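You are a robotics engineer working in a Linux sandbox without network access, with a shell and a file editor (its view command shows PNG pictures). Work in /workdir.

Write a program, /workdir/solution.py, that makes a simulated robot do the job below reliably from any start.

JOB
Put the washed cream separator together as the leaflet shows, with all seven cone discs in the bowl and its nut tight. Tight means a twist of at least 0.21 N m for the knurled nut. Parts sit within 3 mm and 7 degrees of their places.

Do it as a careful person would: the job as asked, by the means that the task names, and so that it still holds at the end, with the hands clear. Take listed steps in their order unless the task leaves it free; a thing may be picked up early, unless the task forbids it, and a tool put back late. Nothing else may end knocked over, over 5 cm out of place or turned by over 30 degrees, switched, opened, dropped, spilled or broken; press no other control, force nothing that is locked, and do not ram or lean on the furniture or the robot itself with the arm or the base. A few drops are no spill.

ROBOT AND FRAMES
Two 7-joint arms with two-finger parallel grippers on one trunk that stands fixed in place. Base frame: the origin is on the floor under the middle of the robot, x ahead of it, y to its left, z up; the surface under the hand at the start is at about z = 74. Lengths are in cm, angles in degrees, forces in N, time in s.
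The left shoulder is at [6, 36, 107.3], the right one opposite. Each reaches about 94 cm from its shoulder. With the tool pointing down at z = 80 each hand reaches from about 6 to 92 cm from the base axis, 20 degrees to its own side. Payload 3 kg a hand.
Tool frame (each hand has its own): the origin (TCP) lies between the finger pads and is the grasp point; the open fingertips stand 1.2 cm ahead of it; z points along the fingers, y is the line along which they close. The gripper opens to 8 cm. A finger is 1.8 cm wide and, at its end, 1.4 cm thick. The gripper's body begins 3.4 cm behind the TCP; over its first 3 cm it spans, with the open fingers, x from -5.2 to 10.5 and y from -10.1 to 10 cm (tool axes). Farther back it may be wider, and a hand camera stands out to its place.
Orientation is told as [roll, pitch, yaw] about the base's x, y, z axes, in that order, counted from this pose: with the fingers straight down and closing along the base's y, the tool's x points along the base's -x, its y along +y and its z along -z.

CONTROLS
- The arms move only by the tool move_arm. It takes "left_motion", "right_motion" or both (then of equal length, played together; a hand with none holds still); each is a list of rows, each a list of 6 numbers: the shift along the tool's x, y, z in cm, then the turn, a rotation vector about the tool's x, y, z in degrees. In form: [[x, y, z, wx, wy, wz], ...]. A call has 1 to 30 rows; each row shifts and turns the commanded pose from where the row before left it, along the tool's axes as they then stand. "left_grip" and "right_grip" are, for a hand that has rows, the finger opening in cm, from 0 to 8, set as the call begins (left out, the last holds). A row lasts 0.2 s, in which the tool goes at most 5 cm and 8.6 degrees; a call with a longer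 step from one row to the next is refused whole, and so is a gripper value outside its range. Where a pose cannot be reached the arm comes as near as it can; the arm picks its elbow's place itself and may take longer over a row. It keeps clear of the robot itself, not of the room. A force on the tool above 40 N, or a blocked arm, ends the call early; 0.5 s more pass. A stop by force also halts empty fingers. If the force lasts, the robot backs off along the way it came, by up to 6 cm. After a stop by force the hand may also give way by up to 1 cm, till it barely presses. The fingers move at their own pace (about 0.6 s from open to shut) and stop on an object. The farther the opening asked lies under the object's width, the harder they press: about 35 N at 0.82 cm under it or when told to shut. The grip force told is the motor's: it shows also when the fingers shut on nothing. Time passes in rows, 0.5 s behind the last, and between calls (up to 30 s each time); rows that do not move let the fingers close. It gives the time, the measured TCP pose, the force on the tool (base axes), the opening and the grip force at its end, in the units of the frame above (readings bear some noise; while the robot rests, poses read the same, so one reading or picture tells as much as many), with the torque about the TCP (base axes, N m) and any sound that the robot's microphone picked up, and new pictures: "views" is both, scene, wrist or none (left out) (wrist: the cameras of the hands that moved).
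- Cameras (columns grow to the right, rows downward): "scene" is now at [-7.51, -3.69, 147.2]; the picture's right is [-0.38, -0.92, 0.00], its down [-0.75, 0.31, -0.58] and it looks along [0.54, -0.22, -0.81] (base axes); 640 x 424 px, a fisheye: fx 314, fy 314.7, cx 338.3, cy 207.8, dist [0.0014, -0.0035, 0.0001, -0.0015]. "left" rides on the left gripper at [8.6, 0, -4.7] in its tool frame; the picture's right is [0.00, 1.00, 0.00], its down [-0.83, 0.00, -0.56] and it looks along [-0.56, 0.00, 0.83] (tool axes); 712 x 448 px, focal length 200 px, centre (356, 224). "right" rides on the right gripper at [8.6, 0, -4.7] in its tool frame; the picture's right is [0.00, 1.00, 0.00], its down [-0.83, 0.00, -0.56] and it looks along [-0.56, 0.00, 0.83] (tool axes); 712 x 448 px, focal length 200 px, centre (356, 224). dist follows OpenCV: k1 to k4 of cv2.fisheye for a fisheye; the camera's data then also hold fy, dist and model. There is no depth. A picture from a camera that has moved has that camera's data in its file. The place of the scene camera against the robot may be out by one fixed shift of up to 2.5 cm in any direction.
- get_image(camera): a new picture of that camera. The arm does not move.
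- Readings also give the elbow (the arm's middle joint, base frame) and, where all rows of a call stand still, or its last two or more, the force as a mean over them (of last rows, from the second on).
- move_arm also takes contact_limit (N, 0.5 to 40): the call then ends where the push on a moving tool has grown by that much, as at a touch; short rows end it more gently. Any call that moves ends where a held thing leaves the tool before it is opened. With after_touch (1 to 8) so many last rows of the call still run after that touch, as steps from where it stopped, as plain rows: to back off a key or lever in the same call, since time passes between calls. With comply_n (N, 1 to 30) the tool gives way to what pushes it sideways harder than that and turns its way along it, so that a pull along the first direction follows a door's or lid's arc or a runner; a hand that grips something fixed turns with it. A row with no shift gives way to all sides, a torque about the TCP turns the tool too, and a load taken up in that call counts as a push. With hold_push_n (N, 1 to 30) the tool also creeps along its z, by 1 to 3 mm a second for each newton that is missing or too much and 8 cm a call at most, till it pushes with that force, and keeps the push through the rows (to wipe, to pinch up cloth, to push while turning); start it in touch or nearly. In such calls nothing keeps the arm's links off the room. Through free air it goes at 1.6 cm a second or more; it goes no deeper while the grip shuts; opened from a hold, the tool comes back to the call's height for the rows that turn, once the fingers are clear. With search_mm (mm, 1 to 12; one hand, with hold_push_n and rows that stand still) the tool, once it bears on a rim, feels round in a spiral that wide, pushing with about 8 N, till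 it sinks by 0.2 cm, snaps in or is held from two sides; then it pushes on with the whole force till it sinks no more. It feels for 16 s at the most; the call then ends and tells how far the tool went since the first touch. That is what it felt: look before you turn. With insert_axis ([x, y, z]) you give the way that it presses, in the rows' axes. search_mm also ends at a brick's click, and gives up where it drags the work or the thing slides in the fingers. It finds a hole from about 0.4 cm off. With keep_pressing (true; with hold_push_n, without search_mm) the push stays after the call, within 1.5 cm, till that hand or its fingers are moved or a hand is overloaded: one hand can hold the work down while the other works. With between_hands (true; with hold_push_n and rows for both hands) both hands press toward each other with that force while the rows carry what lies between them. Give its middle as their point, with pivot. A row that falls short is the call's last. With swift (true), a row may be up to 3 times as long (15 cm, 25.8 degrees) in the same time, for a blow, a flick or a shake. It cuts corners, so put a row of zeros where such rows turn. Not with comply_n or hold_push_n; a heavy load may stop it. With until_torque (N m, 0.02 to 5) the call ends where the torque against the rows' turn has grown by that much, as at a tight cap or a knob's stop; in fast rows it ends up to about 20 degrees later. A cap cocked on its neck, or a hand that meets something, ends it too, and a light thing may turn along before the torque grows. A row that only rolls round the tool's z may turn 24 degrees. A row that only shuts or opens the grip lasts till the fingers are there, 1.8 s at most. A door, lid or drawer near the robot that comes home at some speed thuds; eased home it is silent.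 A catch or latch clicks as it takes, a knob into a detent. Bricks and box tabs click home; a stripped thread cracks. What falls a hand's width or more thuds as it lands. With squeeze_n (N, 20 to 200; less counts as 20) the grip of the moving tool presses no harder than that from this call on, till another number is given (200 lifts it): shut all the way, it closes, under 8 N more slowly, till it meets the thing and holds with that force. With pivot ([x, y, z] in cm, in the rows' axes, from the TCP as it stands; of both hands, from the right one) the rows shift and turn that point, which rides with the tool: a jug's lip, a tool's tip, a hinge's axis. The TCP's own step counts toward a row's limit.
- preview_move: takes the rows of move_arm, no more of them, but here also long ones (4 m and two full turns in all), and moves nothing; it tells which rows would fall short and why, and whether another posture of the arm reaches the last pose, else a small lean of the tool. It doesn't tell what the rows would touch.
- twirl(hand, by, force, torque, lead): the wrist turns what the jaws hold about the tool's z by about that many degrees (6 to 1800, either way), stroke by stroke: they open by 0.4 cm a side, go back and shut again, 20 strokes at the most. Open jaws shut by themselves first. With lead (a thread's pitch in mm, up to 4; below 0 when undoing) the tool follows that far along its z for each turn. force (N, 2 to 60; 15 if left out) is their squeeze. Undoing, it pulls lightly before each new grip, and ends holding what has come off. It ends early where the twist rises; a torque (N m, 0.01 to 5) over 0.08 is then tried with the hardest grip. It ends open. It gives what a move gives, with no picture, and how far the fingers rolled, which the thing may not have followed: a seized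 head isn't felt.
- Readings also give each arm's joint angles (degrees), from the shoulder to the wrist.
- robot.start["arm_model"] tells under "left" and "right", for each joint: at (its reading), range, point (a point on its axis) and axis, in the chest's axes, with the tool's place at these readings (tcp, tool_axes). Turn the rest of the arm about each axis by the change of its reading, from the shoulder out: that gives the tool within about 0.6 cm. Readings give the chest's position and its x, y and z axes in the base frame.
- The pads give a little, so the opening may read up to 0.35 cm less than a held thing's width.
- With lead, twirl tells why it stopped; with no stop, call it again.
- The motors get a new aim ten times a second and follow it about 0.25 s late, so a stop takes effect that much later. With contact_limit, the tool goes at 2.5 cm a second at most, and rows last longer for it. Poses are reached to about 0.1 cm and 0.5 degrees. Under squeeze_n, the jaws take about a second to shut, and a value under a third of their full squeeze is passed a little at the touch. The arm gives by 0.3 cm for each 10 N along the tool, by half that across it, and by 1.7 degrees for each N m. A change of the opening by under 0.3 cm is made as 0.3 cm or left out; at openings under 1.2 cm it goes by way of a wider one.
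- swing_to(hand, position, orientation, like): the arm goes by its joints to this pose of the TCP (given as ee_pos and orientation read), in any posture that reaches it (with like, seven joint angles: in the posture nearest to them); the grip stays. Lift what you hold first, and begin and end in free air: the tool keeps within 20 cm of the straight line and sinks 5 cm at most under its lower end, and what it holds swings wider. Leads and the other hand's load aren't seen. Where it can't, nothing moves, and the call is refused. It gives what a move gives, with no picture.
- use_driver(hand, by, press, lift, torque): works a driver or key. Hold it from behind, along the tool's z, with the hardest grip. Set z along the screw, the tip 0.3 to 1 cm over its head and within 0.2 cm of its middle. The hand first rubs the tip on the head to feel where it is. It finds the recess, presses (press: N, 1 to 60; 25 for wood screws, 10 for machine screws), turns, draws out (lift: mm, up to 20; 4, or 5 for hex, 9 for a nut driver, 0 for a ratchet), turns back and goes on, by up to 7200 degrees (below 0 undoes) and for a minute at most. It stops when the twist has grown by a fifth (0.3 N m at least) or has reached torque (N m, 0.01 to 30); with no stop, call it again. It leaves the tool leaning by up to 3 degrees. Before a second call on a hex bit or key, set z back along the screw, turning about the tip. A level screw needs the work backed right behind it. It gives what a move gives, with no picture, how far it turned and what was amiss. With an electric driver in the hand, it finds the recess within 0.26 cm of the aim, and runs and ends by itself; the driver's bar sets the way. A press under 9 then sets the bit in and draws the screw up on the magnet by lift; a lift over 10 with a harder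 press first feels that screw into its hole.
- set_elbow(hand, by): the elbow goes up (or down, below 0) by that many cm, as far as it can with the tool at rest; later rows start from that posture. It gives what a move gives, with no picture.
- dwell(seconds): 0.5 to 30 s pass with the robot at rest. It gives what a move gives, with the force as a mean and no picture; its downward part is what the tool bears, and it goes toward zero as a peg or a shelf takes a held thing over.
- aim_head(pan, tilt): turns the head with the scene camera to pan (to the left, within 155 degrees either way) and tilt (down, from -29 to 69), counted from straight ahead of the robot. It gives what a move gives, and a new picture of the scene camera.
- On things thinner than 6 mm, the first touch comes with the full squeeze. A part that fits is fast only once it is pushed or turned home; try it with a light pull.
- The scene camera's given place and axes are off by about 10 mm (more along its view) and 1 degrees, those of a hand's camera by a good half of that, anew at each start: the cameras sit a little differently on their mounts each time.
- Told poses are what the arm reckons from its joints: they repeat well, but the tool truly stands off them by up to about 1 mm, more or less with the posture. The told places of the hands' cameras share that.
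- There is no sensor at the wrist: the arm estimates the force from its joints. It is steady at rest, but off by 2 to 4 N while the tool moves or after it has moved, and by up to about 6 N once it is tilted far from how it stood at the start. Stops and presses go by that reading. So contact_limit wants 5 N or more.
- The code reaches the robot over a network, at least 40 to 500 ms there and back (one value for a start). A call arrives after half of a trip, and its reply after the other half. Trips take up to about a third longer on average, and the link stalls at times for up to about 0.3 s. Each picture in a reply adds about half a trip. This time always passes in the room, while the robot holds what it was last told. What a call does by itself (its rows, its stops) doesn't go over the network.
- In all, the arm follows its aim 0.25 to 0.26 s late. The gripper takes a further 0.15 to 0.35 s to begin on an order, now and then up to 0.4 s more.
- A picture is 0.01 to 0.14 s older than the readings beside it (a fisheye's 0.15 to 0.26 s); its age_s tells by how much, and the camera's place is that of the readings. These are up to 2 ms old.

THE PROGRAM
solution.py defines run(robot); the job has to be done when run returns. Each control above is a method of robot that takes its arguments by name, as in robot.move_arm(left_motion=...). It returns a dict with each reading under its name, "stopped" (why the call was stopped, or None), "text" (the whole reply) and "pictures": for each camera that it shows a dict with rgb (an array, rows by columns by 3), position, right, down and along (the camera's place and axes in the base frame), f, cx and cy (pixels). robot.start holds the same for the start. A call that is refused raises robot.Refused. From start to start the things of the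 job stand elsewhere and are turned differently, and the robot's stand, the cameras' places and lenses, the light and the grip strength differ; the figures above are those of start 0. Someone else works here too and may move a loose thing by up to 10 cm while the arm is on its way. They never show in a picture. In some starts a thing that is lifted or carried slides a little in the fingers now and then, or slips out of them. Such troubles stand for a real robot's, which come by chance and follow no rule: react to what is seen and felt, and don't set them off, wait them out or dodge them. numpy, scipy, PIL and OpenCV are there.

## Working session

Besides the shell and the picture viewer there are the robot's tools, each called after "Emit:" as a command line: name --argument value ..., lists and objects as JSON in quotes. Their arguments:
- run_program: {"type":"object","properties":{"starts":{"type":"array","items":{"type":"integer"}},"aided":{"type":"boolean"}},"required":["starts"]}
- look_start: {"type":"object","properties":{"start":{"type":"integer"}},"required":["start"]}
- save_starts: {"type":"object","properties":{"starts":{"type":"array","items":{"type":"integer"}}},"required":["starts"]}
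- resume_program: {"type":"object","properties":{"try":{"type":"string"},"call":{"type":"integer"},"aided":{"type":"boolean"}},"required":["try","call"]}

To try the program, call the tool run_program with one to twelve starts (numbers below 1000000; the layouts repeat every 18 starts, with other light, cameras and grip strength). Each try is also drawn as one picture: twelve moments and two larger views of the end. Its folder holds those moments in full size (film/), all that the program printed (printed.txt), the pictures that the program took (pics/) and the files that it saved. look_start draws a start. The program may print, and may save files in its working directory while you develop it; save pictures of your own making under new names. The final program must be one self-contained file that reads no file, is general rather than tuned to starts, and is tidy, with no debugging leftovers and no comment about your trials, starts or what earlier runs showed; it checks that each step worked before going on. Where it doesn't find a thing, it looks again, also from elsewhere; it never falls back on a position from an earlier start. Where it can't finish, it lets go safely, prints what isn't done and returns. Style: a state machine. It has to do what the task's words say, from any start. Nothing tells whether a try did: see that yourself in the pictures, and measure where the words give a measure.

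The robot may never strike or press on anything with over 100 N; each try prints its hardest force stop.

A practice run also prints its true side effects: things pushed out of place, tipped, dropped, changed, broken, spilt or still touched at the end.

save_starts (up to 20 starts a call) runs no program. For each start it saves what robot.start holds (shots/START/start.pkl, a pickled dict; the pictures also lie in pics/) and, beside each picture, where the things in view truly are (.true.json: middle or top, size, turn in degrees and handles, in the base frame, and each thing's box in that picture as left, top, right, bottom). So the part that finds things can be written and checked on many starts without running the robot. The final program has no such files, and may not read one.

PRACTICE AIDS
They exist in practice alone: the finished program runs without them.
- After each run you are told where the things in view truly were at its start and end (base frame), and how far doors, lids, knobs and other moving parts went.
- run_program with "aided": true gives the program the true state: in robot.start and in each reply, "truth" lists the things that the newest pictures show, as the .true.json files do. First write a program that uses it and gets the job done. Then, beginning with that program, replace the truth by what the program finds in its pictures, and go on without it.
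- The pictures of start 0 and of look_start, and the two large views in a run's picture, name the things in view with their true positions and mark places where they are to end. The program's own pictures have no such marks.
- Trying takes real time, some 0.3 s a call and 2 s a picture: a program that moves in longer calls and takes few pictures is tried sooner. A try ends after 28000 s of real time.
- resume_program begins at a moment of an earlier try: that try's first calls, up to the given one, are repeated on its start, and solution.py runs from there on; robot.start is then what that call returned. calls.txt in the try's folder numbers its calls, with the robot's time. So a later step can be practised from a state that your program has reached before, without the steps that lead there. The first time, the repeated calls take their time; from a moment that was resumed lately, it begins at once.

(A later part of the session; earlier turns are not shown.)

```bash
cd /workdir && cat src/g_*.py
```

```text
# ---------------------------------------------------------------------------- the job

NAMES = {"base": "bowl base", "ring": "rubber ring", "disc": "cone disc", "neck": "necked disc",
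         "hood": "bowl hood", "nut": "knurled nut", "milk": "milk spout", "cream": "cream spout",
         "chamber": "float chamber", "float": "float", "vat": "milk vat", "stopper": "stopper",
         "stopped vat": "milk vat with its stopper"}
# How far above its seat a part begins to go onto what carries it.
ENTRY = {"base": 1.5, "milk": 0.7, "cream": 0.7, "chamber": 0.7, "float": 0.4, "vat": 0.7,
         "stopper": 1.55, "stopped vat": 0.7}
NUT_THREAD, NUT_LEAD_MM, NUT_TORQUE = 0.85, 1.5, 0.21
STOPPER_FORCE = 27.0
# A spout whose channel moves farther than this while the float is hidden has been jolted.
JOLT = 0.14
# Level shifts, in the tool's axes, by which a part feels for its seat.
DABS = sorted(lattice(span(0.26, 0.13), span(0.14, 0.14), [0]), key=lambda shift: abs(shift).sum())
SHAKE = [[x, 0, z, 0, 0, 0] for x, z in ((0, 0), (0, 0), (0.3, -0.6), (-0.6, 0), (0.3, 0.6))]
MOST_ATTEMPTS, MOST_REBUILDS = 12, 2


class GiveUp(Exception):
    """The job can't go on."""


def is_seated(thing, seat):
    """Whether a thing is seen at a seat, well within what the job allows."""
    miss = thing.pose.p - seat.p
    turned = abs(wrap(thing.pose.yaw - seat.yaw)) if thing.kind in SPOUT_YAW else 0
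    sure = 1.6 * SEEN if thing.kind == "ring" else SEEN
    return (thing.score > sure and abs(miss[2]) < 0.25 and max(thing.pose.tilt, turned) < 4.5
            and length(miss[:2]) < (0.22 if thing.kind == "float" else 0.4))


class Job:
    """The state machine: each state is a method that returns the next one."""

    def __init__(self, robot):
        self.scene = Scene()
        self.arms = Arms(robot, self.scene)
        self.hand = HANDS[0]
        self.part = self.plan = self.hold = None
        self.holding = self.nut_tight = self.sees_vat = False
        self.tried, self.set_aside, self.looked_again, self.open_views = [], [], [], []
        self.shifts, self.rebuilds = [0, 0], 0

    @property
    def step(self):
        return len(self.scene.stack)

    @property
    def seat(self):
        return self.scene.seat(self.step)

    @property
    def tool(self):
        return self.arms.tool(self.hand)

    def run(self):
        state = self.survey
        try:
            while state:
                state = state()
        except (GiveUp, self.arms.robot.Refused) as reason:
            self.give_up(reason)

    # ------------------------------------------------------------------ finding everything

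    def survey(self):
        """State: look over the table, calibrate the cameras by the drive and find everything."""
        arms, scene = self.arms, self.scene
        views = [arms.view(hand, arms.reading) for hand in HANDS]
        for tour in TOURS:
            views += arms.look_over_table(*tour)
            if not scene.drive and scene.find_drive(views):
                views += self.look_round_drive(views)
            if scene.drive and scene.find_parts(views):
                for _ in range(2):
                    scene.calibrate(views)
                scene.find_furniture(views)
                return self.choose
        raise GiveUp("not found: " + ", ".join(NAMES[kind] for kind in scene.missing()))

    def look_round_drive(self, views):
        """Views of the drive from all sides, which tell how the cameras sit on the hands."""
        arms, scene, close = self.arms, self.scene, []
        for hand in HANDS:
            for yaw in np.array([50, -30, -110, -190]) * SIDE[hand]:
                close += arms.look_at(hand, scene.drive.pose(5 * UP), [23], yaw)
        for own in by_camera(views + close):
            scene.drive = Thing("drive", find_mount(own, scene.drive))
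            adjust(own, [scene.drive], (4, 3, 2), offsets=[own[0].mount, scene.drive.offset])
        scene.calibrate(views + close)
        return close

    # ------------------------------------------------------------------ taking a part

    def choose(self):
        """State: choose the part to move next, and how."""
        if self.step == len(self.scene.steps):
            return self.review
        for self.part, self.plan in self.options():
            if self.reachable(self.plan):
                self.count_attempt(self.plan.hand, self.plan.pick)
                return self.approach
        self.part = self.loose_parts(self.step)[0]
        if self.step in self.looked_again:
            raise GiveUp(f"there is no way to take the {NAMES[self.part.kind]}")
        self.looked_again.append(self.step)
        return self.find

    def count_attempt(self, hand, pose):
        self.hand = hand
        self.tried.append(pose)
        if len(self.tried) > MOST_ATTEMPTS:
            raise GiveUp(f"the {NAMES[self.part.kind]} would not go into its place")

    def options(self):
        """Parts with their plans: first those that are in the way or would be shut in."""
        scene = self.scene
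        later = range(self.step + 1, len(scene.steps))
        for step in reversed(later if self.rebuilds else ()):
            for part in self.loose_parts(step):
                if scene.on_stack(part.pose):
                    plans = sorted(Planner(scene, part).detours(step), key=self.cost_of)
                    yield from ((part, plan) for plan in plans)
                    return
        for step in later:
            for part in self.loose_parts(step):
                beside = length(part.pose.p - scene.drive.pose.p) < 24
                if beside and part.kind not in (*RACK_HEIGHT, *self.set_aside):
                    self.set_aside.append(part.kind)
                    planner = Planner(scene, part)
                    if planner.cost_at_step(step, part.pose) > AWKWARD:
                        yield from ((part, plan) for plan in planner.detours(step)[:6])
        parts = self.loose_parts(self.step)
        parts = [part for part in parts if scene.on_stack(part.pose)] or parts
        direct = [(part, plan) for part in parts
                  for plan in Planner(scene, part).transfers(self.seat)]
        direct.sort(key=lambda option: self.cost_of(option[1]))
        yield from (option for option in direct[:8] if self.cost_of(option[1]) < 1.5 * AWKWARD)
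        for part in parts:
            plans = sorted(Planner(scene, part).detours(self.step), key=self.cost_of)
            yield from ((part, plan) for plan in plans)
        fallen = [part for part in parts if part.pose.tilt > FALLEN]
        yield from ((part, plan) for part in fallen for plan in Planner(scene, part).turnovers())
        yield from direct
        yield from ((part, plan) for part in fallen for plan in Planner(scene, part).relays())

    def cost_of(self, plan):
        """A plan's cost: less for the hand at work, more for a grip that has been tried."""
        tried = sum(3 * plan.pick.is_near(pose, 1.5, 6) + 2.5 * plan.pick.is_near(pose, 1.2, 181)
                    for pose in self.tried)
        return plan.cost - 2 * (plan.hand == self.hand) + tried

    def loose_parts(self, step):
        return [part for part in self.scene.loose if part.kind == self.scene.kinds[step]]

    def reachable(self, plan):
        arms, hand = self.arms, plan.hand
        arms.park(OTHER[hand])
        path = arms.route(hand, arms.tool(hand), plan.pick.shifted(8 * UP)) + [plan.pick] * 2
        path += arms.route(hand, plan.pick, plan.place, self.part)
        return arms.reaches(hand, path)

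    def approach(self):
        """State: go over the part and see whether it and its neighbours still lie there."""
        arms, scene, plan = self.arms, self.scene, self.plan
        if not arms.travel(self.hand, plan.pick.shifted(8 * UP), grip=plan.grip.before):
            return self.choose
        views = [arms.view(self.hand)]
        if self.part.kind == "base" or self.part.pose.tilt > 3:
            arms.feel(self.hand, plan.pick.shifted(5 * UP) @ Pose([0, 1.5, 0]))
            views.append(arms.view(self.hand))
        found = refit(views, self.part, 0.9, scene.others(self.part))
        shifted = scene.on_stack(found.pose) and length(found.pose.p - self.part.pose.p) > 0.4
        if found.score < SEEN or shifted and found.kind == "float":
            return self.find
        self.replace_part(found)
        gone = scene.vanished(views[0], scene.loose)
        if gone and len(self.tried) < MOST_ATTEMPTS / 3:
            self.part = gone[0]
            return self.find
        return self.grasp

    def replace_part(self, part):
        self.scene.loose[self.scene.loose.index(self.part)] = part
        self.part = part

    def grasp(self):
        """State: go down round the part and grip it; beside a flat one, down to the table."""
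        arms, hand, grip, part = self.arms, self.hand, self.plan.grip, self.part
        pick = part.pose @ self.plan.hold
        back = unit(UP - pick.R[2, 1] * pick.R[:, 1])
        blocked = max(0, self.scene.ground(pick.p) - lowest_tip(pick, grip.before))
        arms.feel(hand, pick.shifted((3 + blocked) * back))
        if blocked:
            arms.feel(hand, pick.shifted((0.4 + blocked) * back))
            short = arms.feel(hand, pick.shifted((blocked - 0.4) * back), 5, step=0.1) - 0.4
        else:
            short = arms.feel(hand, pick)
            if short > 0.25:
                short = arms.feel(hand, pick)
        if short < 0.45:
            squeeze = 25 if part.kind in ("disc", "neck", "float") else 200
            arms.fingers(hand, 2.6 if grip.style == "inside" else 0, squeeze_n=squeeze)
            self.hold = part.pose.inverse() @ self.tool
            self.holding = self.feels_part()
            if self.holding:
                return self.carry
            arms.fingers(hand, grip.before)
        arms.rise(hand, 8)
        return self.choose if len(self.tried) < 2 else self.find

    def feels_part(self):
        """Whether the opening fits the part; a thin wall feels much like nothing at all."""
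        return abs(self.arms.opening(self.hand) - self.plan.grip.width) < 0.4

    # ------------------------------------------------------------------ putting it in place

    def goal(self):
        """Where the part in hand has to end, turned as it hangs now unless it is a spout."""
        goal = self.seat if self.scene.on_stack(self.plan.goal) else self.plan.goal
        if self.part.kind in SPOUT_YAW:
            return goal
        return goal @ Pose(R=spin((goal.inverse() @ self.plan.place @ self.hold.inverse()).yaw))

    def held_pose(self):
        return self.tool @ self.hold.inverse()

    def foot(self):
        return self.held_pose().p[2]

    def carry(self):
        """State: bring the part over its place and measure how it sits in the fingers."""
        top = self.plan.goal.p[2] + (2 if self.part.kind == "stopper" else 1)
        if self.scene.on_stack(self.plan.goal):
            top = max([TABLE + 7.5] + [t.pose.p[2] + t.shape.height for t in self.scene.stack])
        for _ in range(3):
            over = self.goal().at_height(top + 1.5) @ self.hold
            arrived = self.arms.travel(self.hand, over, self.part)
            if not self.measure_hold():
                return self.lost
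            if arrived:
                return self.lower if self.scene.on_stack(self.plan.goal) else self.set_by
        return self.put_down

    def measure_hold(self):
        """Measure the part in the fingers, against the stack; tells whether it is there."""
        arms, scene, tool = self.arms, self.scene, self.tool
        self.replace_part(Thing(self.part.kind, self.held_pose()))
        if self.plan.tips:
            return self.feels_part()
        view = arms.view(self.hand)
        if scene.on_stack(self.part.pose):
            scene.register(view)
            if self.part.kind == "stopper":
                self.sees_vat = scene.refit_top(view)
        held = refit_held([view], self.part, tool, scene.others(self.part))
        felt = self.feels_part() and arms.opening(self.hand) > 0.06
        if held.score > (SEEN / 2 if felt else SEEN) and self.feels_part():
            self.hold = held.pose.inverse() @ tool
            self.replace_part(held)
            return True
        return felt

    def set_by(self):
        """State: lower the part onto a spot beside the stack."""
        arms, hand, goal = self.arms, self.hand, self.goal()
        arms.go(hand, goal.at_height(self.foot()) @ self.hold, step=1)
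        if self.plan.goal is not self.scene.holder or not self.dab(DABS, 0.6):
            arms.feel(hand, goal.shifted(-0.4 * UP) @ self.hold, step=0.3)
        if self.plan.tips:
            self.tip_over()
        elif self.part.kind == "stopped vat":
            arms.bear_down(hand, ENTRY["stopper"], STOPPER_FORCE)
        return self.release

    def tip_over(self):
        """Press the part's edge on the table and swing it over that edge, between the pads."""
        tool, pose = self.tool, self.held_pose()
        edge = self.part.shape.lowest(pose)
        axis = -np.sign(tool.R[:, 1] @ lean(pose.R[:, 2])) * tool.R[:, 1]
        ahead, path = self.plan.grip.depth * UP, []
        for angle in np.linspace(0, pose.tilt - 40, 25):
            pinch = edge + turn(angle * axis) @ (tool(ahead) - edge) - 0.18 * UP
            path.append(Pose(pinch, turn(-angle / 3 * axis) @ tool.R) @ Pose(-ahead))
        self.arms.follow(self.hand, path, contact_limit=22)

    def lower(self):
        """State: lower the part into its place, by touch; measure again if it won't go in."""
        for _ in range(3):
            done = self.set_on() if self.part.kind in ENTRY else self.thread_on()
            if done or not self.feels_part():
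                return self.release
            self.arms.rise(self.hand, 1.5)
            if not self.measure_hold():
                return self.lost
        return self.put_down

    def thread_on(self):
        """Lower a part of the bowl over the post, as far as the hand can follow it."""
        arms, hand, kind = self.arms, self.hand, self.part.kind
        arms.feel(hand, self.goal().at_height(POST_TOP + 0.6) @ self.hold)
        end = release_pose(kind, self.goal().shifted(-0.5 * UP), self.hold)
        arms.feel(hand, end @ self.hold, step=0.2 if kind == "nut" else 0.5)
        return self.foot() < max(self.seat.p[2], end.p[2]) + (0.2 if kind == "nut" else 0.3)

    def set_on(self):
        """Lower a part to just over its seat, measure it once more and set it home."""
        arms, hand, kind = self.arms, self.hand, self.part.kind
        if self.foot() > self.seat.p[2] + ENTRY[kind] + 2.5:
            arms.go(hand, self.goal().at_height(self.foot()) @ self.hold, step=1)
            arms.feel(hand, self.goal().shifted((ENTRY[kind] + 1.2) * UP) @ self.hold)
            if not self.measure_hold():
                return False
        if kind == "stopper":
            entered = self.sees_vat and self.dab(DABS, 1.3) and self.sees_in_outlet(0.6, 1.4)
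< truncated lines 317-330 >
...      if self.foot() < above.p[2]:
                arms.rise(hand, above.p[2] - self.foot())
            arms.feel(hand, above @ self.hold)
            for force in forces:
                arms.feel(hand, aim.shifted(-depth * UP) @ self.hold, force, step=0.15)
                if self.foot() < aim.p[2] + height:
                    return True
        return False

    def sees_in_outlet(self, aside, height):
        """Whether the stopper's tip is seen no farther than this beside and over its seat."""
        held = self.measure_hold()
        miss = self.held_pose().p - self.seat.p
        return held and self.sees_vat and length(miss[:2]) < aside and miss[2] < height

    def push_stopper(self):
        """Push the stopper into the outlet and centre the vat by it; tells whether it has taken."""
        self.arms.bear_down(self.hand, self.foot() - self.seat.p[2], STOPPER_FORCE)
        if not self.sees_in_outlet(1.1, 0.95):
            return False
        vat = self.scene.stack[-1].pose
        aside = (vat.p - self.scene.drive.pose.p) * [1, 1, 0]
        if length(aside) > 0.12:
            shift = -min(0.2, length(aside) - 0.03) * unit(aside)
            self.arms.go(self.hand, self.tool.shifted(shift), step=0.05)
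            self.scene.stack[-1] = Thing("vat", vat.shifted(shift))
        return True

    def turn_onto_spindle(self):
        """Turn the bowl base under a light push until its square socket drops on."""
        arms, hand = self.arms, self.hand
        for change in [6] * 8 + [-6] * 16:
            tool, axis = self.tool, Pose(self.held_pose().p)
            path = [axis @ Pose(R=spin(change * share)) @ axis.inverse() @ tool
                    for share in (1 / 3, 2 / 3, 1, 1)]
            arms.follow(hand, path, hold_push_n=6, insert_axis=(-tool.R[2]).tolist())
            if self.foot() < self.seat.p[2] + 0.8:
                arms.feel(hand, self.tool.shifted(-1.2 * UP), 9, step=0.2)
                break
        return self.foot() < self.seat.p[2] + 0.3

    def let_go(self):
        """Work the fingers until their opening shows them free, and lift the hand clear."""
        arms, hand, grip = self.arms, self.hand, self.plan.grip
        opening = grip.after
        if grip.style == "inside":
            opening = 3.2 if self.scene.on_stack(self.tool) and self.shed_ring() else 1.3
        for _ in range(3):
            if abs(arms.fingers(hand, opening) - opening) < 0.25 and not arms.reading["stopped"]:
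                break
        self.holding = False
        arms.rise(hand, 6, grip=opening)

    def shed_ring(self):
        """Shake the ring off beside the post, else go above the post; tells whether it is off."""
        for rows in ([STILL] * 3, SHAKE, SHAKE):
            self.arms.send(self.hand, rows, self.plan.grip.after)
            if self.arms.fingers(self.hand, 3.2) > 2.95:
                return True
        self.arms.go(self.hand, self.tool.at_height(POST_TOP + 1.6), step=1)
        return False

    def release(self):
        """State: open the fingers and lift the hand clear."""
        self.replace_part(Thing(self.part.kind, self.goal()))
        self.let_go()
        if self.scene.on_stack(self.plan.goal):
            return self.check
        return self.choose if self.plan.goal.tilt < 3 else self.find

    def views_of(self, thing):
        """Ever more views of a thing on the stack: from where the hand is, then from two sides."""
        arms, views = self.arms, []
        for yaw in (None, 20, -100):
            for view in ([arms.view(self.hand)] if yaw is None else
                         arms.look_at(self.hand, thing.middle, [19, 23], yaw * SIDE[self.hand])):
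                self.scene.register(view)
                views.append(view)
                yield views

    def look_at_seat(self, seat):
        """The part as it is seen at a seat; if in doubt, from other sides too."""
        expected = found = Thing(self.part.kind, seat)
        for views in self.views_of(expected):
            found = refit_seated(views, expected, self.scene.others(self.part))
            if is_seated(found, seat):
                break
        return found

    def check(self):
        """State: see whether the part sits in its place."""
        found = self.look_at_seat(self.seat)
        if not is_seated(found, self.seat):
            return self.find
        self.replace_part(found)
        return self.tighten if found.kind == "nut" else self.accept

    def accept(self):
        """State: count the part as one of the stack."""
        kind, seat = self.part.kind, self.seat
        if kind in CASINGS:
            seat = Pose(self.part.pose.at_height(seat.p[2]).p, seat.R)
        self.scene.loose.remove(self.part)
        self.scene.stack.append(Thing(kind, seat.shifted(-NUT_THREAD * (kind == "nut") * UP)))
        self.tried = []
        if kind == "float":
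            self.open_views = self.front_views()
        return self.inspect

    def inspect(self):
        """State: see that the later parts haven't turned the spouts."""
        casings = [thing for thing in self.scene.stack if thing.kind in CASINGS]
        if len(casings) < 2:
            return self.choose
        for views in self.views_of(casings[-1]):
            turns = [spout_turn(views, casings[i], casings[i + 1:]) for i in range(2)]
            if all(abs(angle) < 5 for angle in turns):
                break
        for spout, angle in zip(casings, turns):
            if abs(angle) >= 5:
                self.part, seat = spout, spout.pose
                spout.pose = seat @ Pose(R=spin(angle))
                self.turn_spout(seat)
                spout.pose = seat
                return self.inspect
        return self.choose

    def turn_spout(self, seat):
        """Turn a spout of the stack back to its seat, by the end of its channel."""
        start = self.part.pose
        grip = GRIPS[self.part.kind][0]._replace(radius=9.7, depth=0.2, width=1.9)
        plans = Planner(self.scene, self.part, [grip]).transfers(seat)
        yaws = wrap(seat.yaw - start.yaw) * np.linspace(0, 1, 25)
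        if not self.guide(plans, [start @ Pose(R=spin(yaw)) for yaw in yaws]):
            raise GiveUp(f"the {NAMES[self.part.kind]} is turned out of its place")

    def guide(self, plans, poses):
        """Lead the part through poses in a loose grip; tells whether any plan was in reach."""
        arms = self.arms
        plan = next(filter(self.reachable, sorted(plans, key=self.cost_of)), None)
        if not plan:
            return False
        self.count_attempt(plan.hand, plan.pick)
        arms.travel(plan.hand, plan.pick @ Pose(-6 * UP), grip=plan.grip.before)
        if arms.feel(plan.hand, plan.pick) < 0.45:
            arms.fingers(plan.hand, plan.grip.width)
            arms.follow(plan.hand, [pose @ plan.hold for pose in poses], contact_limit=8)
            arms.fingers(plan.hand, plan.grip.after)
        arms.go(plan.hand, self.tool @ Pose(-6 * UP), step=2)
        return True

    # ------------------------------------------------------------------ the nut

    def tighten(self):
        """State: screw the nut down until the wrist feels the torque, and see that it is down."""
        arms, home = self.arms, self.seat.shifted(-NUT_THREAD * UP)
        self.replace_part(Thing("nut", self.seat))
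        for self.plan in Planner(self.scene, self.part).transfers(self.seat, [0]):
            if self.reachable(self.plan):
                break
        self.count_attempt(self.plan.hand, self.plan.pick)
        arms.travel(self.hand, self.plan.pick.shifted(3 * UP), grip=self.plan.grip.before)
        arms.feel(self.hand, self.plan.pick.shifted(2 * UP))
        self.nut_tight = any(self.screw(home, rounds) for rounds in (3, 1))
        arms.rise(self.hand, 6)
        if not is_seated(self.look_at_seat(home), home):
            return self.find
        return self.accept if self.nut_tight or len(self.tried) > 2 else self.tighten

    def screw(self, home, rounds):
        """Run the nut down, then turn it with the hardest grip; tells whether it was felt tight."""
        arms, hand, tight = self.arms, self.hand, False
        while rounds and not tight:
            arms.feel(hand, Pose(home.p + 1.9 * UP, attitude(yaw_of(self.tool))))
            tight = arms.twirl(hand, by=850, force=35, torque=1.5 * NUT_TORQUE, lead=NUT_LEAD_MM)
            rounds -= 1
        for _ in range(4):
            arms.rise(hand, 2)
            arms.turn_to(hand, Pose(home.p + 3.5 * UP, self.plan.pick.R))
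            arms.feel(hand, Pose(home.p + 1.5 * UP, self.plan.pick.R))
            if arms.try_twist(hand, 2 * NUT_TORQUE, self.plan.grip) > 1.1 * NUT_TORQUE or tight:
                return True
        return False

    # ------------------------------------------------------------------ when things go wrong

    def put_down(self):
        """State: choose a free spot for the part in hand, so as to take it afresh."""
        arms, hand = self.arms, self.hand
        self.count_attempt(hand, self.plan.pick)
        for plan in Planner(self.scene, self.part).set_downs(self.plan, self.hold):
            if arms.reaches(hand, arms.route(hand, self.tool, plan.place, self.part)):
                self.plan = plan
                return self.carry
        raise GiveUp(f"there is no free spot for the {NAMES[self.part.kind]}")

    def lost(self):
        """State: the part has left the fingers."""
        self.let_go()
        return self.find

    def find(self):
        """State: look for a part that is not where it was believed to be."""
        arms, scene, kind = self.arms, self.scene, self.part.kind
        scene.loose.remove(self.part)
        spot = self.part.pose.at_height(TABLE + 2).p
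        hints = [Thing(kind, self.seat).middle] if scene.on_stack(self.part.pose) else []
        nearby = arms.look_round((hints + [spot])[0], [30, 36])
        for tour in (None, *TOURS):
            views = nearby + (arms.look_over_table(*tour) if tour else [])
            area = scene.table_area() if tour else [(x - 18, x + 18) for x in spot[:2]]
            for middle in itertools.chain(hints, scene.sightings(views, kind, area)):
                close = nearest_views(arms.look_round(middle, [20, 24, 30]) + views, middle, 3)
                self.part = fit_anyhow(close, kind, middle, scene.things)
                if len(close) > 1 and self.part.score > 1.25 * SEEN and not scene.knows(self.part):
                    scene.loose.append(self.part)
                    return self.judge
        raise GiveUp(f"the {NAMES[kind]} is not to be found")

    def judge(self):
        """State: decide what to do with a part that has been found again."""
        part = self.part
        if part.kind != self.scene.kinds[self.step]:
            return self.choose
        if is_seated(part, self.seat):
            return self.tighten if part.kind == "nut" else self.accept
        aside, above = length((part.pose.p - self.seat.p)[:2]), part.pose.p[2] - self.seat.p[2]
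        if part.kind == "nut" and aside < 0.4 and above < 0:
            return self.tighten
        if part.kind in THREADED and aside < 2 and part.pose.tilt < 50:
            return self.recentre if part.kind == "ring" and aside > 0.5 else self.press
        if part.kind == "stopper" and aside < 0.4 and part.pose.tilt < 12:
            return self.press
        return self.choose

    def recentre(self):
        """State: lift a ring that hangs askew on the base's cone, and let it drop on the axis."""
        lifted = self.part.pose.shifted(1.1 * UP)
        inward = (self.seat.p - self.part.middle) * [1, 1, 0]
        poses = [lifted.shifted(share * inward) for share in np.linspace(0, 1, 8)]
        plans = Planner(self.scene, self.part, [RING_PINCH]).shifts(poses[-1])
        return self.check if self.guide(plans, poses) else self.press

    def press(self):
        """State: with shut fingers, press down a part that has stuck above its seat."""
        arms, stopper = self.arms, self.part.kind == "stopper"
        for hand, pose in Planner(self.scene, self.part).presses():
            arms.park(OTHER[hand])
            if arms.reaches(hand, arms.route(hand, arms.tool(hand), pose)):
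                self.count_attempt(hand, pose)
                depth = self.part.pose.p[2] - self.seat.p[2] + 1.3
                arms.travel(hand, pose.shifted(5 * UP), grip=0)
                arms.feel(hand, pose.shifted(0.7 * UP))
                arms.feel(hand, pose.shifted(-depth * UP), 32 if stopper else 8, step=0.15)
                arms.rise(hand, 8, grip=5)
                return self.check
        return self.choose

    # ------------------------------------------------------------------ the end

    def front_views(self):
        """A view of the casings, from the same place each time, as a list of one or none."""
        drive = self.scene.drive.pose
        hands = sorted(HANDS, key=lambda hand: length(drive.p - shoulder(hand)))
        looks = (self.arms.look_at(hand, drive(14 * UP), [26], drive.yaw) for hand in hands)
        return next(filter(None, looks), [])

    def review(self):
        """State: see whether the spouts have moved since the float was last in sight."""
        spouts = [thing for thing in self.scene.stack if thing.kind in SPOUT_YAW]
        cases = itertools.product(self.open_views, self.front_views(), spouts)
        self.shifts = [spout_shift(*case) for case in cases] or [0, 0]
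        return self.rebuild if max(self.shifts) > JOLT else self.finish

    def rebuild(self):
        """State: count the top of a jolted stack as loose, so that it is put on afresh."""
        if self.rebuilds == MOST_REBUILDS:
            raise GiveUp("the top of the stack keeps being jolted out of its place")
        print("The stack has been jolted; its top is put on afresh.")
        self.rebuilds += 1
        self.tried = []
        self.scene.unstack(self.scene.kinds.index("milk" if self.shifts[0] > 0.3 else "cream"))
        return self.choose

    def finish(self):
        """State: take both hands away."""
        self.arms.park_both()
        if self.step == len(self.scene.steps):
            nut = "and its nut is tight" if self.nut_tight else "but its nut was not felt tight"
            print(f"The separator is put together, {nut}.")

    def give_up(self, reason):
        """Put back what is in the hand, take the hands away and tell what is left to do."""
        with contextlib.suppress(self.arms.robot.Refused):
            if self.holding:
                self.arms.travel(self.hand, self.plan.pick.shifted(4 * UP), self.part)
                self.arms.feel(self.hand, self.tool.at_height(TABLE))
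                self.let_go()
            if self.scene.drive:
                self.finish()
        left = ", ".join(NAMES[kind] for kind in self.scene.kinds[self.step:])
        print(f"Stopped: {reason}. Not done: {left}.")


def run(robot):
    Job(robot).run()
```

```bash
cd /workdir && sed -n 300,345p src/g_job.py; cat src/f_*.py
```

```text
        """Lower a part of the bowl over the post, as far as the hand can follow it."""
        arms, hand, kind = self.arms, self.hand, self.part.kind
        arms.feel(hand, self.goal().at_height(POST_TOP + 0.6) @ self.hold)
        end = release_pose(kind, self.goal().shifted(-0.5 * UP), self.hold)
        arms.feel(hand, end @ self.hold, step=0.2 if kind == "nut" else 0.5)
        return self.foot() < max(self.seat.p[2], end.p[2]) + (0.2 if kind == "nut" else 0.3)

    def set_on(self):
        """Lower a part to just over its seat, measure it once more and set it home."""
        arms, hand, kind = self.arms, self.hand, self.part.kind
        if self.foot() > self.seat.p[2] + ENTRY[kind] + 2.5:
            arms.go(hand, self.goal().at_height(self.foot()) @ self.hold, step=1)
            arms.feel(hand, self.goal().shifted((ENTRY[kind] + 1.2) * UP) @ self.hold)
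            if not self.measure_hold():
                return False
        if kind == "stopper":
            entered = self.sees_vat and self.dab(DABS, 1.3) and self.sees_in_outlet(0.6, 1.4)
            return entered and self.push_stopper()
        if kind == "base":
            return self.dab(NO_SHIFT, 0.3) or self.turn_onto_spindle()
        if kind == "float":
            return self.dab(DABS[:7], 0.3, depth=-0.12)
        return self.dab(DABS[:7], 0.25, forces=(6, 10))

    def dab(self, shifts, height, forces=(6,), depth=0.4):
        """Touch down at spots round the goal; tells whether the part sank to a height over it."""
        arms, hand = self.arms, self.hand
        for shift in shifts @ spin(yaw_of(self.tool)).T:
            aim = self.goal().shifted(shift)
            above = aim.shifted((ENTRY[self.part.kind] + 0.4) * UP)
            if self.foot() < above.p[2]:
                arms.rise(hand, above.p[2] - self.foot())
            arms.feel(hand, above @ self.hold)
            for force in forces:
                arms.feel(hand, aim.shifted(-depth * UP) @ self.hold, force, step=0.15)
                if self.foot() < aim.p[2] + height:
                    return True
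        return False

    def sees_in_outlet(self, aside, height):
        """Whether the stopper's tip is seen no farther than this beside and over its seat."""
        held = self.measure_hold()
        miss = self.held_pose().p - self.seat.p
        return held and self.sees_vat and length(miss[:2]) < aside and miss[2] < height

    def push_stopper(self):
# ---------------------------------------------------------------------------- the arms

STILL = [0.0] * 6
# An arm that presses down springs away from its shoulder by this share of its give.
SPRING_LEAN = 0.14
# Tours of the cameras over the table: the near and the far line, and a shift to the left.
TOURS = ((44, 62, 0), (52, 58, -10), (38, 55, 6))


def yaw_of(tool):
    return Pose(R=tool.R @ FINGERS_DOWN).yaw


def between(start, end, yaw_change=0.0, step=4.0):
    """Poses that lead from one pose to another: straight, turning about the vertical."""
    (yaw0, tilt0), (yaw1, tilt1) = ((yaw_of(pose), lean(-pose.R[:, 2])) for pose in (start, end))
    yaw = yaw_change + wrap(yaw1 - yaw0 - yaw_change)
    count = int(max(length(end.p - start.p) / step, (abs(yaw) + length(tilt1 - tilt0)) / 8)) + 1
    return [Pose(start.p + share * (end.p - start.p),
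                 attitude(yaw0 + share * yaw, tilt0 + share * (tilt1 - tilt0)))
            for share in np.arange(1, count + 1) / count]


def rows_of(poses):
    steps = [a.inverse() @ b for a, b in zip(poses, poses[1:])]
    return [[*map(float, step.p), *map(float, turn_vector(step.R))] for step in steps]


class Arms:
    """The robot's controls, in terms of poses in the base frame."""

    def __init__(self, robot, scene):
        self.robot, self.scene, self.reading = robot, scene, robot.start
        self.mounts = {hand: Offset([0.8] * 3 + [0.5] * 3) for hand in HANDS}
        self.side_steps = itertools.cycle((-20, 0, 20))

    def tool(self, hand):
        angles = Rotation.from_euler("xyz", self.reading[hand + "_orientation"], degrees=True)
        return Pose(self.reading[hand + "_ee_pos"], angles.as_matrix() @ FINGERS_DOWN)

    def opening(self, hand):
        return self.reading[hand + "_gripper_width"]

    def view(self, hand, reply=None):
        reply = reply or self.robot.get_image(camera=hand)
        return View(reply["pictures"][hand], self.mounts[hand], self.opening(hand))

    def send(self, hand, rows, grip=None, **options):
        """Play rows on one hand; tells why they were stopped, if they were."""
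        if grip is not None:
            options[hand + "_grip"] = float(grip)
        for first in range(0, len(rows), 30):
            options[hand + "_motion"] = rows[first:first + 30]
            self.reading = self.robot.move_arm(**options)
            if self.reading["stopped"]:
                break
        return self.reading["stopped"]

    def follow(self, hand, path, **options):
        return self.send(hand, rows_of([self.tool(hand)] + path), **options)

    def go(self, hand, pose, step=4.0, **options):
        return self.follow(hand, between(self.tool(hand), pose, step=step), **options)

    def rise(self, hand, height, **options):
        return self.go(hand, self.tool(hand).shifted(height * UP), step=2.0, **options)

    def feel(self, hand, pose, force=7.0, step=0.5):
        """Go to a pose until something is touched; tells how far from it the tool ended."""
        self.go(hand, pose, step, contact_limit=force)
        return length(self.tool(hand).p - pose.p)

    def force(self, hand):
        return np.array(self.reading[hand + "_ft_force"])

    def bear_down(self, hand, depth, most):
        """Push straight down until the tool has sunk by a depth and stands, then ease off."""
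        aim = start = self.tool(hand)
        rest, sunk, aside = self.force(hand), 0, np.zeros(3)
        inward = SPRING_LEAN * unit((shoulder(hand) - start.p) * [1, 1, 0])
        for drop in np.arange(0.2, depth + 2, 0.18):
            path = [aim, start.shifted(aside + (drop - sunk) * inward - drop * UP)]
            aim = path[-1]
            if self.send(hand, rows_of(path[:1] + between(*path, step=0.12))):
                return
            before, sunk = sunk, start.p[2] - self.tool(hand).p[2]
            push = self.force(hand) - rest
            if push[2] > most or depth - 0.2 < sunk < before + 0.03:
                break
            aside += 0.012 * ramp(push[2], 5, 15) * push * [1, 1, 0]
        eased = start.shifted(aside - (sunk + 0.1) * UP)
        self.send(hand, rows_of([aim] + between(aim, eased, step=0.12)))

    def fingers(self, hand, opening, **options):
        self.send(hand, [STILL], opening, **options)
        return self.opening(hand)

    def twirl(self, hand, **options):
        """Turn what is between the fingers; tells whether the torque was reached."""
        self.reading = self.robot.twirl(hand=hand, **options)
        return "torque asked" in (self.reading["stopped"] or "")

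    def twist(self, hand):
        return self.reading[hand + "_wrist_torque"][2]

    def try_twist(self, hand, torque, grip):
        """Grip and turn clockwise in small steps, up to a torque; gives the most that was felt."""
        gripped = abs(self.fingers(hand, 0, squeeze_n=200) - grip.width) < 0.4
        twists = [self.twist(hand)]
        while gripped and len(twists) < 10 and twists[-1] - twists[0] < torque:
            self.send(hand, [[0, 0, 0, 0, 0, 1.2]] * 4)
            twists.append(self.twist(hand))
        self.fingers(hand, grip.after)
        return max(twists) - max(twists[0], self.twist(hand))

    def yaw_change(self, hand, start, end):
        """About how far to turn between two poses so that the wrist keeps within its range."""
        ends = np.array([start.p, end.p])
        roll = posture(hand, ends, np.array([start.R, end.R])).roll
        if length(start.p - self.tool(hand).p) < 0.01:
            roll[0] = SIDE[hand] * self.reading[hand + "_joint angles"][6]
        return np.diff(roll + bearing(ends - shoulder(hand)))[0]

    def turn_to(self, hand, pose):
        tool = self.tool(hand)
        self.follow(hand, between(tool, pose, self.yaw_change(hand, tool, pose)))

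    def route(self, hand, start, end, load=None):
        """A path that rises only as far as the hand and its load need to clear everything."""
        yaw_change = self.yaw_change(hand, start, end)
        balls = [BODY_BALLS, finger_balls(self.opening(hand))]
        if load:
            balls.append(balls_of(Thing(load.kind, start.inverse() @ load.pose)))
        else:
            balls += [finger_balls(2), finger_balls(8)]
        columns = self.scene.columns(self.scene.others(load))
        columns = [row for row in columns if row[-1] < WALL_TOP]
        for height in min(start.p[2], end.p[2]) + np.arange(40):
            above = [pose.at_height(max(height, pose.p[2])) for pose in (start, end)]
            dense = above[:1] + between(*above, yaw_change, step=1.5)
            p, R = np.array([pose.p for pose in dense]), np.array([pose.R for pose in dense])
            swept = np.hstack([carried(np.vstack(balls), p, R), posture(hand, p, R).balls])
            if min(clearance(swept, columns).min(), over_table(swept).min()) > 1.3 or height > 116:
                break
        step = 3.0 if load else 4.5
        return (between(start, above[0], step=2.5) + between(*above, yaw_change, step)
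                + above[1:] + between(above[1], end, step=2.5))

    def reaches(self, hand, path):
        """Whether the robot itself expects to follow a path."""
        rows = rows_of([self.tool(hand)] + [path[i] for i in thin_out(path, 30)])
        try:
            reply = self.robot.preview_move(**{hand + "_motion": rows})
        except self.robot.Refused:
            return False
        return "every row is in reach" in reply["text"]

    def travel(self, hand, pose, load=None, grip=None):
        """Go to a pose by a clear route; tells whether the tool got there."""
        stopped = self.follow(hand, self.route(hand, self.tool(hand), pose, load), grip=grip)
        return not stopped and self.tool(hand).is_near(pose, 1.5, 4)

    def park(self, hand):
        """Take a hand out of the other's way, keeping it off the wall."""
        y = np.clip(self.scene.drive.pose.p[1] + 48, 32, 46) if hand == "left" else -46
        rest = Pose([32, y, 108], attitude(0))
        if length(self.tool(hand).p - rest.p) > 3:
            self.travel(hand, rest)

    def park_both(self):
        for hand in sorted(HANDS, key=lambda hand: -self.tool(hand).p[0]):
            self.park(hand)

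    def look_at(self, hand, target, distances, yaw):
        """A view of a target from about a yaw, as a list of one or, if out of reach, none."""
        self.park(OTHER[hand])
        for pose in viewpoints(self.scene, hand, target, distances, yaw + span(30, 15)):
            if self.reaches(hand, self.route(hand, self.tool(hand), pose)):
                self.travel(hand, pose, grip=8)
                return [self.view(hand)]
        return []

    def look_round(self, target, distances):
        """Views of a target from three sides, which are not those of the time before."""
        views, yaws = [], np.array([75, 0, -75, -150]) + next(self.side_steps)
        for hand in sorted(HANDS, key=lambda hand: length(target - shoulder(hand))):
            for yaw in yaws * SIDE[hand] + bearing(target - shoulder(hand)):
                if len(views) < 3:
                    views += self.look_at(hand, target, distances, yaw)
        return views

    def look_over_table(self, near, far, shift):
        """Views of the whole table."""
        if self.scene.drive:
            self.park_both()
        return [view for x, pitch, y in ((near, 20, 28), (near, 20, 4), (far, 3, 4), (far, 3, 28))
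                for view in self.look_with_both(x, (y + shift, y + shift - 50), pitch, 108)]

    def look_with_both(self, x, ys, pitch, height):
        """Views from both cameras, side by side high over the table."""
        R, rows = attitude(0, [0, pitch, 0]), {}
        for hand, y in zip(HANDS, ys):
            tool = self.tool(hand)
            rows[hand] = rows_of([tool] + between(tool, Pose([x, y, height] - R @ LENS.p, R)))
        count = max(map(len, rows.values())) + 1
        self.reading = self.robot.move_arm(views="wrist", **{
            hand + "_motion": (rows[hand] + [STILL] * count)[:count] for hand in HANDS})
        return [self.view(hand, self.reading) for hand in HANDS]
```

```bash
cd /workdir && cat src/a_*.py src/b_*.py
```

```text
"""Put the cream separator together with two arms and their hand cameras.

The parts are bodies of revolution.  They are found by matching their outlines with the
edges and colours in the hand cameras' pictures, and the same fit calibrates the cameras.
A state machine takes each part through looking, gripping, measuring it in the fingers,
seating it by touch and checking it by sight.  Lengths are in cm, angles in degrees.
"""
import contextlib
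import copy
import itertools
from collections import namedtuple

import cv2
import numpy as np
from scipy.spatial import cKDTree
from scipy.spatial.transform import Rotation

cv2.setNumThreads(1)

# ---------------------------------------------------------------------------- geometry

TABLE = 74.0
UP = np.array([0.0, 0.0, 1.0])
FINGERS_DOWN = np.diag([-1.0, 1.0, -1.0])
HANDS = ("left", "right")
SIDE = {"left": 1.0, "right": -1.0}
OTHER = {"left": "right", "right": "left"}


def turn(vector):
    """Rotation matrix of a rotation vector."""
    return Rotation.from_rotvec(np.array(vector, float), degrees=True).as_matrix()


def turn_vector(matrix):
    """Rotation vector of a rotation matrix."""
    return Rotation.from_matrix(matrix).as_rotvec(degrees=True)


def spin(yaw):
    """Rotation matrix (or matrices) about z."""
    return turn(np.multiply.outer(yaw, UP))


def heading(yaw):
    """Level unit vector (or vectors) of a yaw angle."""
    angle = np.radians(yaw)
    return np.stack([np.cos(angle), np.sin(angle), 0 * angle], -1)


def bearing(vector):
    """Yaw angle of a vector (or vectors)."""
    return np.degrees(np.arctan2(vector[..., 1], vector[..., 0]))


def wrap(angle, period=360.0):
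    return (angle + period / 2) % period - period / 2


def length(vector):
    return np.linalg.norm(vector, axis=-1)


def unit(vector):
    return vector / np.maximum(length(vector), 1e-9)[..., None]


def lean(axis):
    """Rotation vector of the shortest turn from straight up to a unit axis."""
    across = np.cross(UP, axis) + [1e-8, 0, 0]
    return unit(across) * np.degrees(np.arctan2(length(across), axis[..., 2]))[..., None]


def tilted(tilts):
    """Rotation matrices that lean by each of the tilts, to all sides."""
    return [turn(tilt * heading(yaw)) for tilt in tilts
            for yaw in np.linspace(0, 360, 1 + int(22 * np.sin(np.radians(tilt))), endpoint=False)]


def lattice(*axes):
    """All combinations of the values along each axis, one to a row."""
    return np.stack(np.meshgrid(*axes, indexing="ij"), -1).reshape(-1, len(axes)).astype(float)


def span(half, step):
    """Evenly spaced values on both sides of zero."""
    count = int(round(half / step))
    return np.arange(-count, count + 1) * step


class Pose:
    """A rigid motion; a @ b chains two of them, and pose(points) moves points."""

    def __init__(self, p=(0, 0, 0), R=np.eye(3)):
        self.p = np.array(p, float)
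        self.R = np.array(R, float)

    def __matmul__(self, other):
        return Pose(self(other.p), self.R @ other.R)

    def __call__(self, points):
        return np.asarray(points) @ self.R.T + self.p

    def local(self, points):
        return (np.asarray(points) - self.p) @ self.R

    def inverse(self):
        return Pose(-self.p @ self.R, self.R.T)

    def shifted(self, shift):
        return Pose(self.p + shift, self.R)

    def at_height(self, z):
        return Pose([self.p[0], self.p[1], z], self.R)

    def is_near(self, other, distance, angle):
        return (length(self.p - other.p) < distance
                and length(turn_vector(self.R.T @ other.R)) < angle)

    @property
    def tilt(self):
        return float(length(lean(self.R[:, 2])))

    @property
    def yaw(self):
        return float(bearing(turn(-lean(self.R[:, 2])) @ self.R[:, 0]))


# ---------------------------------------------------------------------------- the parts

RIM = True
ALL_ROUND = (0, 0, 0)


class Shape:
    """A body of revolution, given by its closed (r, z) outline, with extra straight edges.

    Corners marked RIM show as circles in a picture.  A straight edge is given by its ends
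    and the side from which it can be seen.  The origin is the middle of the foot.
    """

    GAP = 0.3

    def __init__(self, colour, outline, lines=()):
        self.colour, self.corners = colour, outline
        self.outline = np.array([corner[:2] for corner in outline], float)
        self.radius, self.height = self.outline.max(0)
        self.sides = list(zip(self.outline, np.roll(self.outline, -1, 0)))
        edges = [self.circle(*corner[:2], self.GAP) for corner in outline if len(corner) > 2]
        facing = [ALL_ROUND] * len(edges) + [line[2] for line in lines]
        edges += [self.line(*np.array(line[:2], float), self.GAP) for line in lines]
        self.edges = np.vstack(edges)
        self.facing = np.repeat(facing, [len(edge) for edge in edges], 0)
        self.skin = np.vstack([self.band(a, b) for a, b in self.sides
                               if a[0] + b[0] > 0 and length(b - a) > 0.45])

    def band(self, a, b):
        """Points round the middle of one side of the outline, with their normals."""
        points, tangents = np.hsplit(self.circle(*(a + b) / 2, self.radius / 4), 2)
        dr, dz = unit(b - a)
        return np.hstack([points, dz * np.cross(tangents, UP) - dr * UP])

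    @staticmethod
    def circle(r, z, gap):
        yaws = np.linspace(0, 360, int(np.clip(2 * np.pi * r / gap, 16, 90)), endpoint=False)
        return np.hstack([r * heading(yaws) + z * UP, heading(yaws + 90)])

    @staticmethod
    def line(a, b, gap):
        count = max(1, int(length(b - a) / gap))
        share = (np.arange(count)[:, None] + 0.5) / count
        return np.hstack([a + share * (b - a), np.tile(unit(b - a), (count, 1))])

    def lowest(self, pose):
        """The body's lowest point."""
        way = -unit(pose.R[2] * [1, 1, 0])
        corners = pose(self.outline @ np.array([way, UP]))
        return corners[corners[:, 2].argmin()]

    def resting(self, R, height=0.0):
        """The body's pose in an attitude on a level surface, its middle over the origin."""
        pose = Pose(-R[:, 2] * self.height / 2, R)
        return pose.shifted((height - self.lowest(pose)[2]) * UP)

    def distance(self, points):
        """Distance from each of the points (in the body's own frame) to its surface."""
        sides = np.roll(self.outline, -1, 0) - self.outline
        gaps = np.c_[length(points[:, :2]), points[:, 2]][:, None] - self.outline
        shares = np.clip((gaps * sides).sum(2) / (sides * sides).sum(1), 0, 1)
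        return length(gaps - shares[..., None] * sides).min(1)

    def hides(self, points, eye):
        """Which of the points this body hides from the eye (all in its own frame)."""
        ray = unit(eye - points)
        start = self.outline
        dr, dz = (np.roll(start, -1, 0) - start).T
        dz = np.where(abs(dz) < 1e-3, 1e-3, dz)
        r0 = start[:, 0] + dr / dz * (points[:, 2:] - start[:, 1])
        growth = dr / dz * ray[:, 2:]
        a = (ray[:, :2] ** 2).sum(1, keepdims=True) - growth ** 2
        a = np.where(abs(a) < 1e-12, 1e-12, a)
        b = (points[:, :2] * ray[:, :2]).sum(1, keepdims=True) - r0 * growth
        c = (points[:, :2] ** 2).sum(1, keepdims=True) - r0 ** 2
        square = b * b - a * c
        root = np.sqrt(np.maximum(square, 0))
        hidden = np.zeros(len(points), bool)
        for distance in ((-b - root) / a, (-b + root) / a):
            share = (points[:, 2:] + distance * ray[:, 2:] - start[:, 1]) / dz
            hidden |= ((square > 0) & (distance > 0.12) & (share >= 0) & (share <= 1)).any(1)
        return hidden

    def visible_skin(self, eye):
        """Points of the surface that face the eye squarely enough to show their colour."""
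        points, normals = np.hsplit(self.skin, 2)
        points = points[(unit(eye - points) * normals).sum(1) > 0.4]
        return points[~self.hides(points, eye)]

    def visible_edges(self, eye):
        """Points and tangents of the rims, edges and silhouettes that the eye sees."""
        edges = [self.edges[((eye - self.edges[:, :3]) * self.facing).sum(1) >= 0]]
        distance, yaw = max(length(eye[:2]), 1e-6), bearing(eye)
        for (r0, z0), (r1, z1) in self.sides:
            if z1 - z0 < 0.35 or r0 + r1 == 0:
                continue
            cosine = (r0 + (r1 - r0) / (z1 - z0) * (eye[2] - z0)) / distance
            if abs(cosine) < 0.9:
                for way in heading(yaw + np.degrees(np.arccos(cosine)) * np.array([-1, 1])):
                    edges.append(self.line((r0 + 0.003) * way + z0 * UP,
                                           (r1 + 0.003) * way + z1 * UP,
                                           self.GAP * length(eye) / distance))
        edges = np.vstack(edges)
        edges = edges[~self.hides(edges[:, :3], eye)]
        return edges[:, :3], edges[:, 3:]


def wire_shape(colour, lines, skin):
    """A shape that has only straight edges, and some points of its surface with their normals."""
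    shape = Shape(colour, [(0, 0), (0.5, 0), (0, 0.1)], lines)
    shape.skin = skin
    return shape


def leaflet():
    """The leaflet, which leans back from the middle of its lower edge."""
    left, right, rise = np.array([[0, 21.05, 0.47], [0, -21.05, 0.47], [15, 0, 26]])
    ends = [(left, right), (left, left + rise), (right, right + rise), (left + rise, right + rise)]
    return wire_shape("pale", [(a, b, ALL_ROUND) for a, b in ends],
                      lattice([1], span(19, 1), [2.2], [-0.87], [0], [0.5]))


def plate(x, y, top):
    """Edges of a rectangular plate."""
    corners = np.array([(x, y, 0), (-x, y, 0), (-x, -y, 0), (x, -y, 0)])
    sides = list(zip(corners, np.roll(corners, 1, 0)))
    return ([(a + top * UP, b + top * UP, ALL_ROUND) for a, b in sides]
            + [(a, b, unit(a + b) - 0.3 * UP) for a, b in sides])


def channel(top):
    """Edges of a spout's channel, which slopes away along x."""
    end, low = top - 0.52, top - 1.83
    lines = [((5, y, top), (10.37, y, end), ALL_ROUND) for y in (-0.9, -0.63, 0.63, 0.9)]
    for y in (-0.9, 0.9):
        lines += [((5, y, top - 1.3), (10.37, y, low), (0, y, -0.15)),
                  ((10.37, y, end), (10.37, y, low), (0, y, -0.15))]
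    return lines + [((10.37, -0.9, low), (10.37, 0.9, low), (1, 0, 0)),
                    ((10.37, -0.6, low + 0.3), (10.37, 0.6, low + 0.3), (1, 0, 0))]


SKIRT = [(5.1, 0.8), (5.1, 0), (5.39, 0, RIM), (5.39, 0.98, RIM), (5, 0.98)]
SHAPES = {
    "leaflet": leaflet(),
    "drive": Shape("pale", [(0, 0.6), (5.71, 0.6), (4.79, 4.38), (4.88, 4.9), (5, 4.9),
                            (5, 6.5, RIM), (4.49, 6.6, RIM), (4.49, 5.65, RIM), (0.92, 5.7),
                            (0.91, 6, RIM), (0, 6)], plate(6.2, 6.6, 0.6)),
    "base": Shape("pale", [(0, 0), (1.2, 0), (1.2, 0.7), (3.25, 0.71, RIM), (3.28, 1.38, RIM),
                           (2.43, 1.38), (2.43, 1.68, RIM), (1.18, 3.34, RIM), (0.8, 3.34),
                           (0.8, 8.9), (0.6, 9.2, RIM), (0, 9.2)]),
    "ring": Shape("orange", [(3, 0, RIM), (3, 0.5, RIM), (2.5, 0.5, RIM), (2.5, 0, RIM)]),
    "disc": Shape("pale", [(2.5, 0), (2.7, 0.22, RIM), (1.23, 1.72, RIM), (0.86, 1.7, RIM)]),
    "neck": Shape("yellow", [(2.5, 0), (2.7, 0.2, RIM), (1.24, 1.71, RIM), (1.24, 2.61, RIM),
                             (0.86, 2.6, RIM), (0.86, 1.7)]),
    "hood": Shape("pale", [(3.19, 0, RIM), (3.19, 3.41, RIM), (1.69, 4.91, RIM),
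                           (1.69, 6.11, RIM), (0.87, 6.11, RIM), (0.87, 5.6), (2.9, 3.3),
                           (2.9, 0, RIM)]),
    "nut": Shape("yellow", [(1.36, 0, RIM), (1.36, 1.2, RIM), (0.83, 1.2, RIM), (0.83, 0)]),
    "milk": Shape("blue", SKIRT + [(5, 5.6, RIM), (4.69, 5.69, RIM), (4.69, 1), (3.8, 1),
                                   (3.75, 3.24), (3.66, 3.24, RIM), (3.66, 0.8)], channel(3.75)),
    "cream": Shape("yellow", SKIRT + [(4.97, 4.39, RIM), (4.69, 4.41, RIM), (4.69, 1), (3.7, 1),
                                      (2.6, 3.16), (2.42, 3.16, RIM), (3.6, 0.8)], channel(3.1)),
    "chamber": Shape("pale", SKIRT + [(4.98, 3.33, RIM), (4.69, 3.43, RIM), (4.69, 1.01, RIM),
                                      (0.57, 1.05, RIM), (0.57, 0.7)]),
    "float": Shape("red", [(0, 0), (2.3, 0), (2.5, 0.2, RIM), (2.5, 1.4, RIM), (2.3, 1.6, RIM),
                           (0, 1.6)]),
    "vat": Shape("pale", [(5.1, 0.8), (5.1, 0), (5.42, 0, RIM), (5.22, 0.91, RIM),
                          (6.92, 3.55, RIM), (6.9, 6.19, RIM), (6.61, 6.21, RIM), (6.6, 3.7),
                          (4.89, 1.06, RIM), (1, 1.1), (1, 2.36, RIM), (0.6, 2.37, RIM),
                          (0.6, 0.7)]),
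    "stopper": Shape("black", [(0, 0), (0.5, 0.1, RIM), (0.58, 1.55), (0.8, 1.6, RIM),
                               (0.8, 1.85, RIM), (0.4, 2.35), (0.4, 5.75), (0.85, 5.8, RIM),
                               (0.85, 7.45, RIM), (0, 7.6)]),
}
SHAPES["stopped vat"] = Shape("pale", [*SHAPES["vat"].corners[:-2], *(
    (r, z + 0.9, *rim) for r, z, *rim in SHAPES["stopper"].corners[3:]), (0, 0.8)])
CHANNELS = {kind: wire_shape(SHAPES[kind].colour, channel(top),
                             lattice(np.arange(6.5, 10, 0.5), [0], [top - 0.8], [0], [0], [1]))
            for kind, top in (("milk", 3.75), ("cream", 3.1))}

# The leaflet's steps, each with the height over the table at which the part's foot is set.
STEPS = ([("base", 6.0), ("ring", 7.4)] + [("disc", 8.05 + 0.4 * i) for i in range(7)]
         + [("neck", 10.85), ("hood", 7.9), ("nut", 14.85), ("milk", 5.9), ("cream", 10.9),
            ("chamber", 14.6), ("float", 15.7), ("vat", 17.3), ("stopper", 18.2)])
SPOUT_YAW = {"milk": 135.0, "cream": -135.0}
RACK_HEIGHT = {"ring": 1.9, "disc": 2.1, "neck": 2.1, "stopper": 1.1}
FALLEN_TILTS = {"base": (108,), "disc": (39, 180), "neck": (39, 135), "hood": (90, 180),
                "stopper": (90,)}
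THREADED = ("ring", "disc", "neck")
CASINGS = ("milk", "cream", "chamber", "vat", "stopped vat")
REVERSIBLE = ("ring", "nut", "float")
BOARD = 1.0
WALL_TOP = 300.0
POST_TOP = TABLE + 15.2
```

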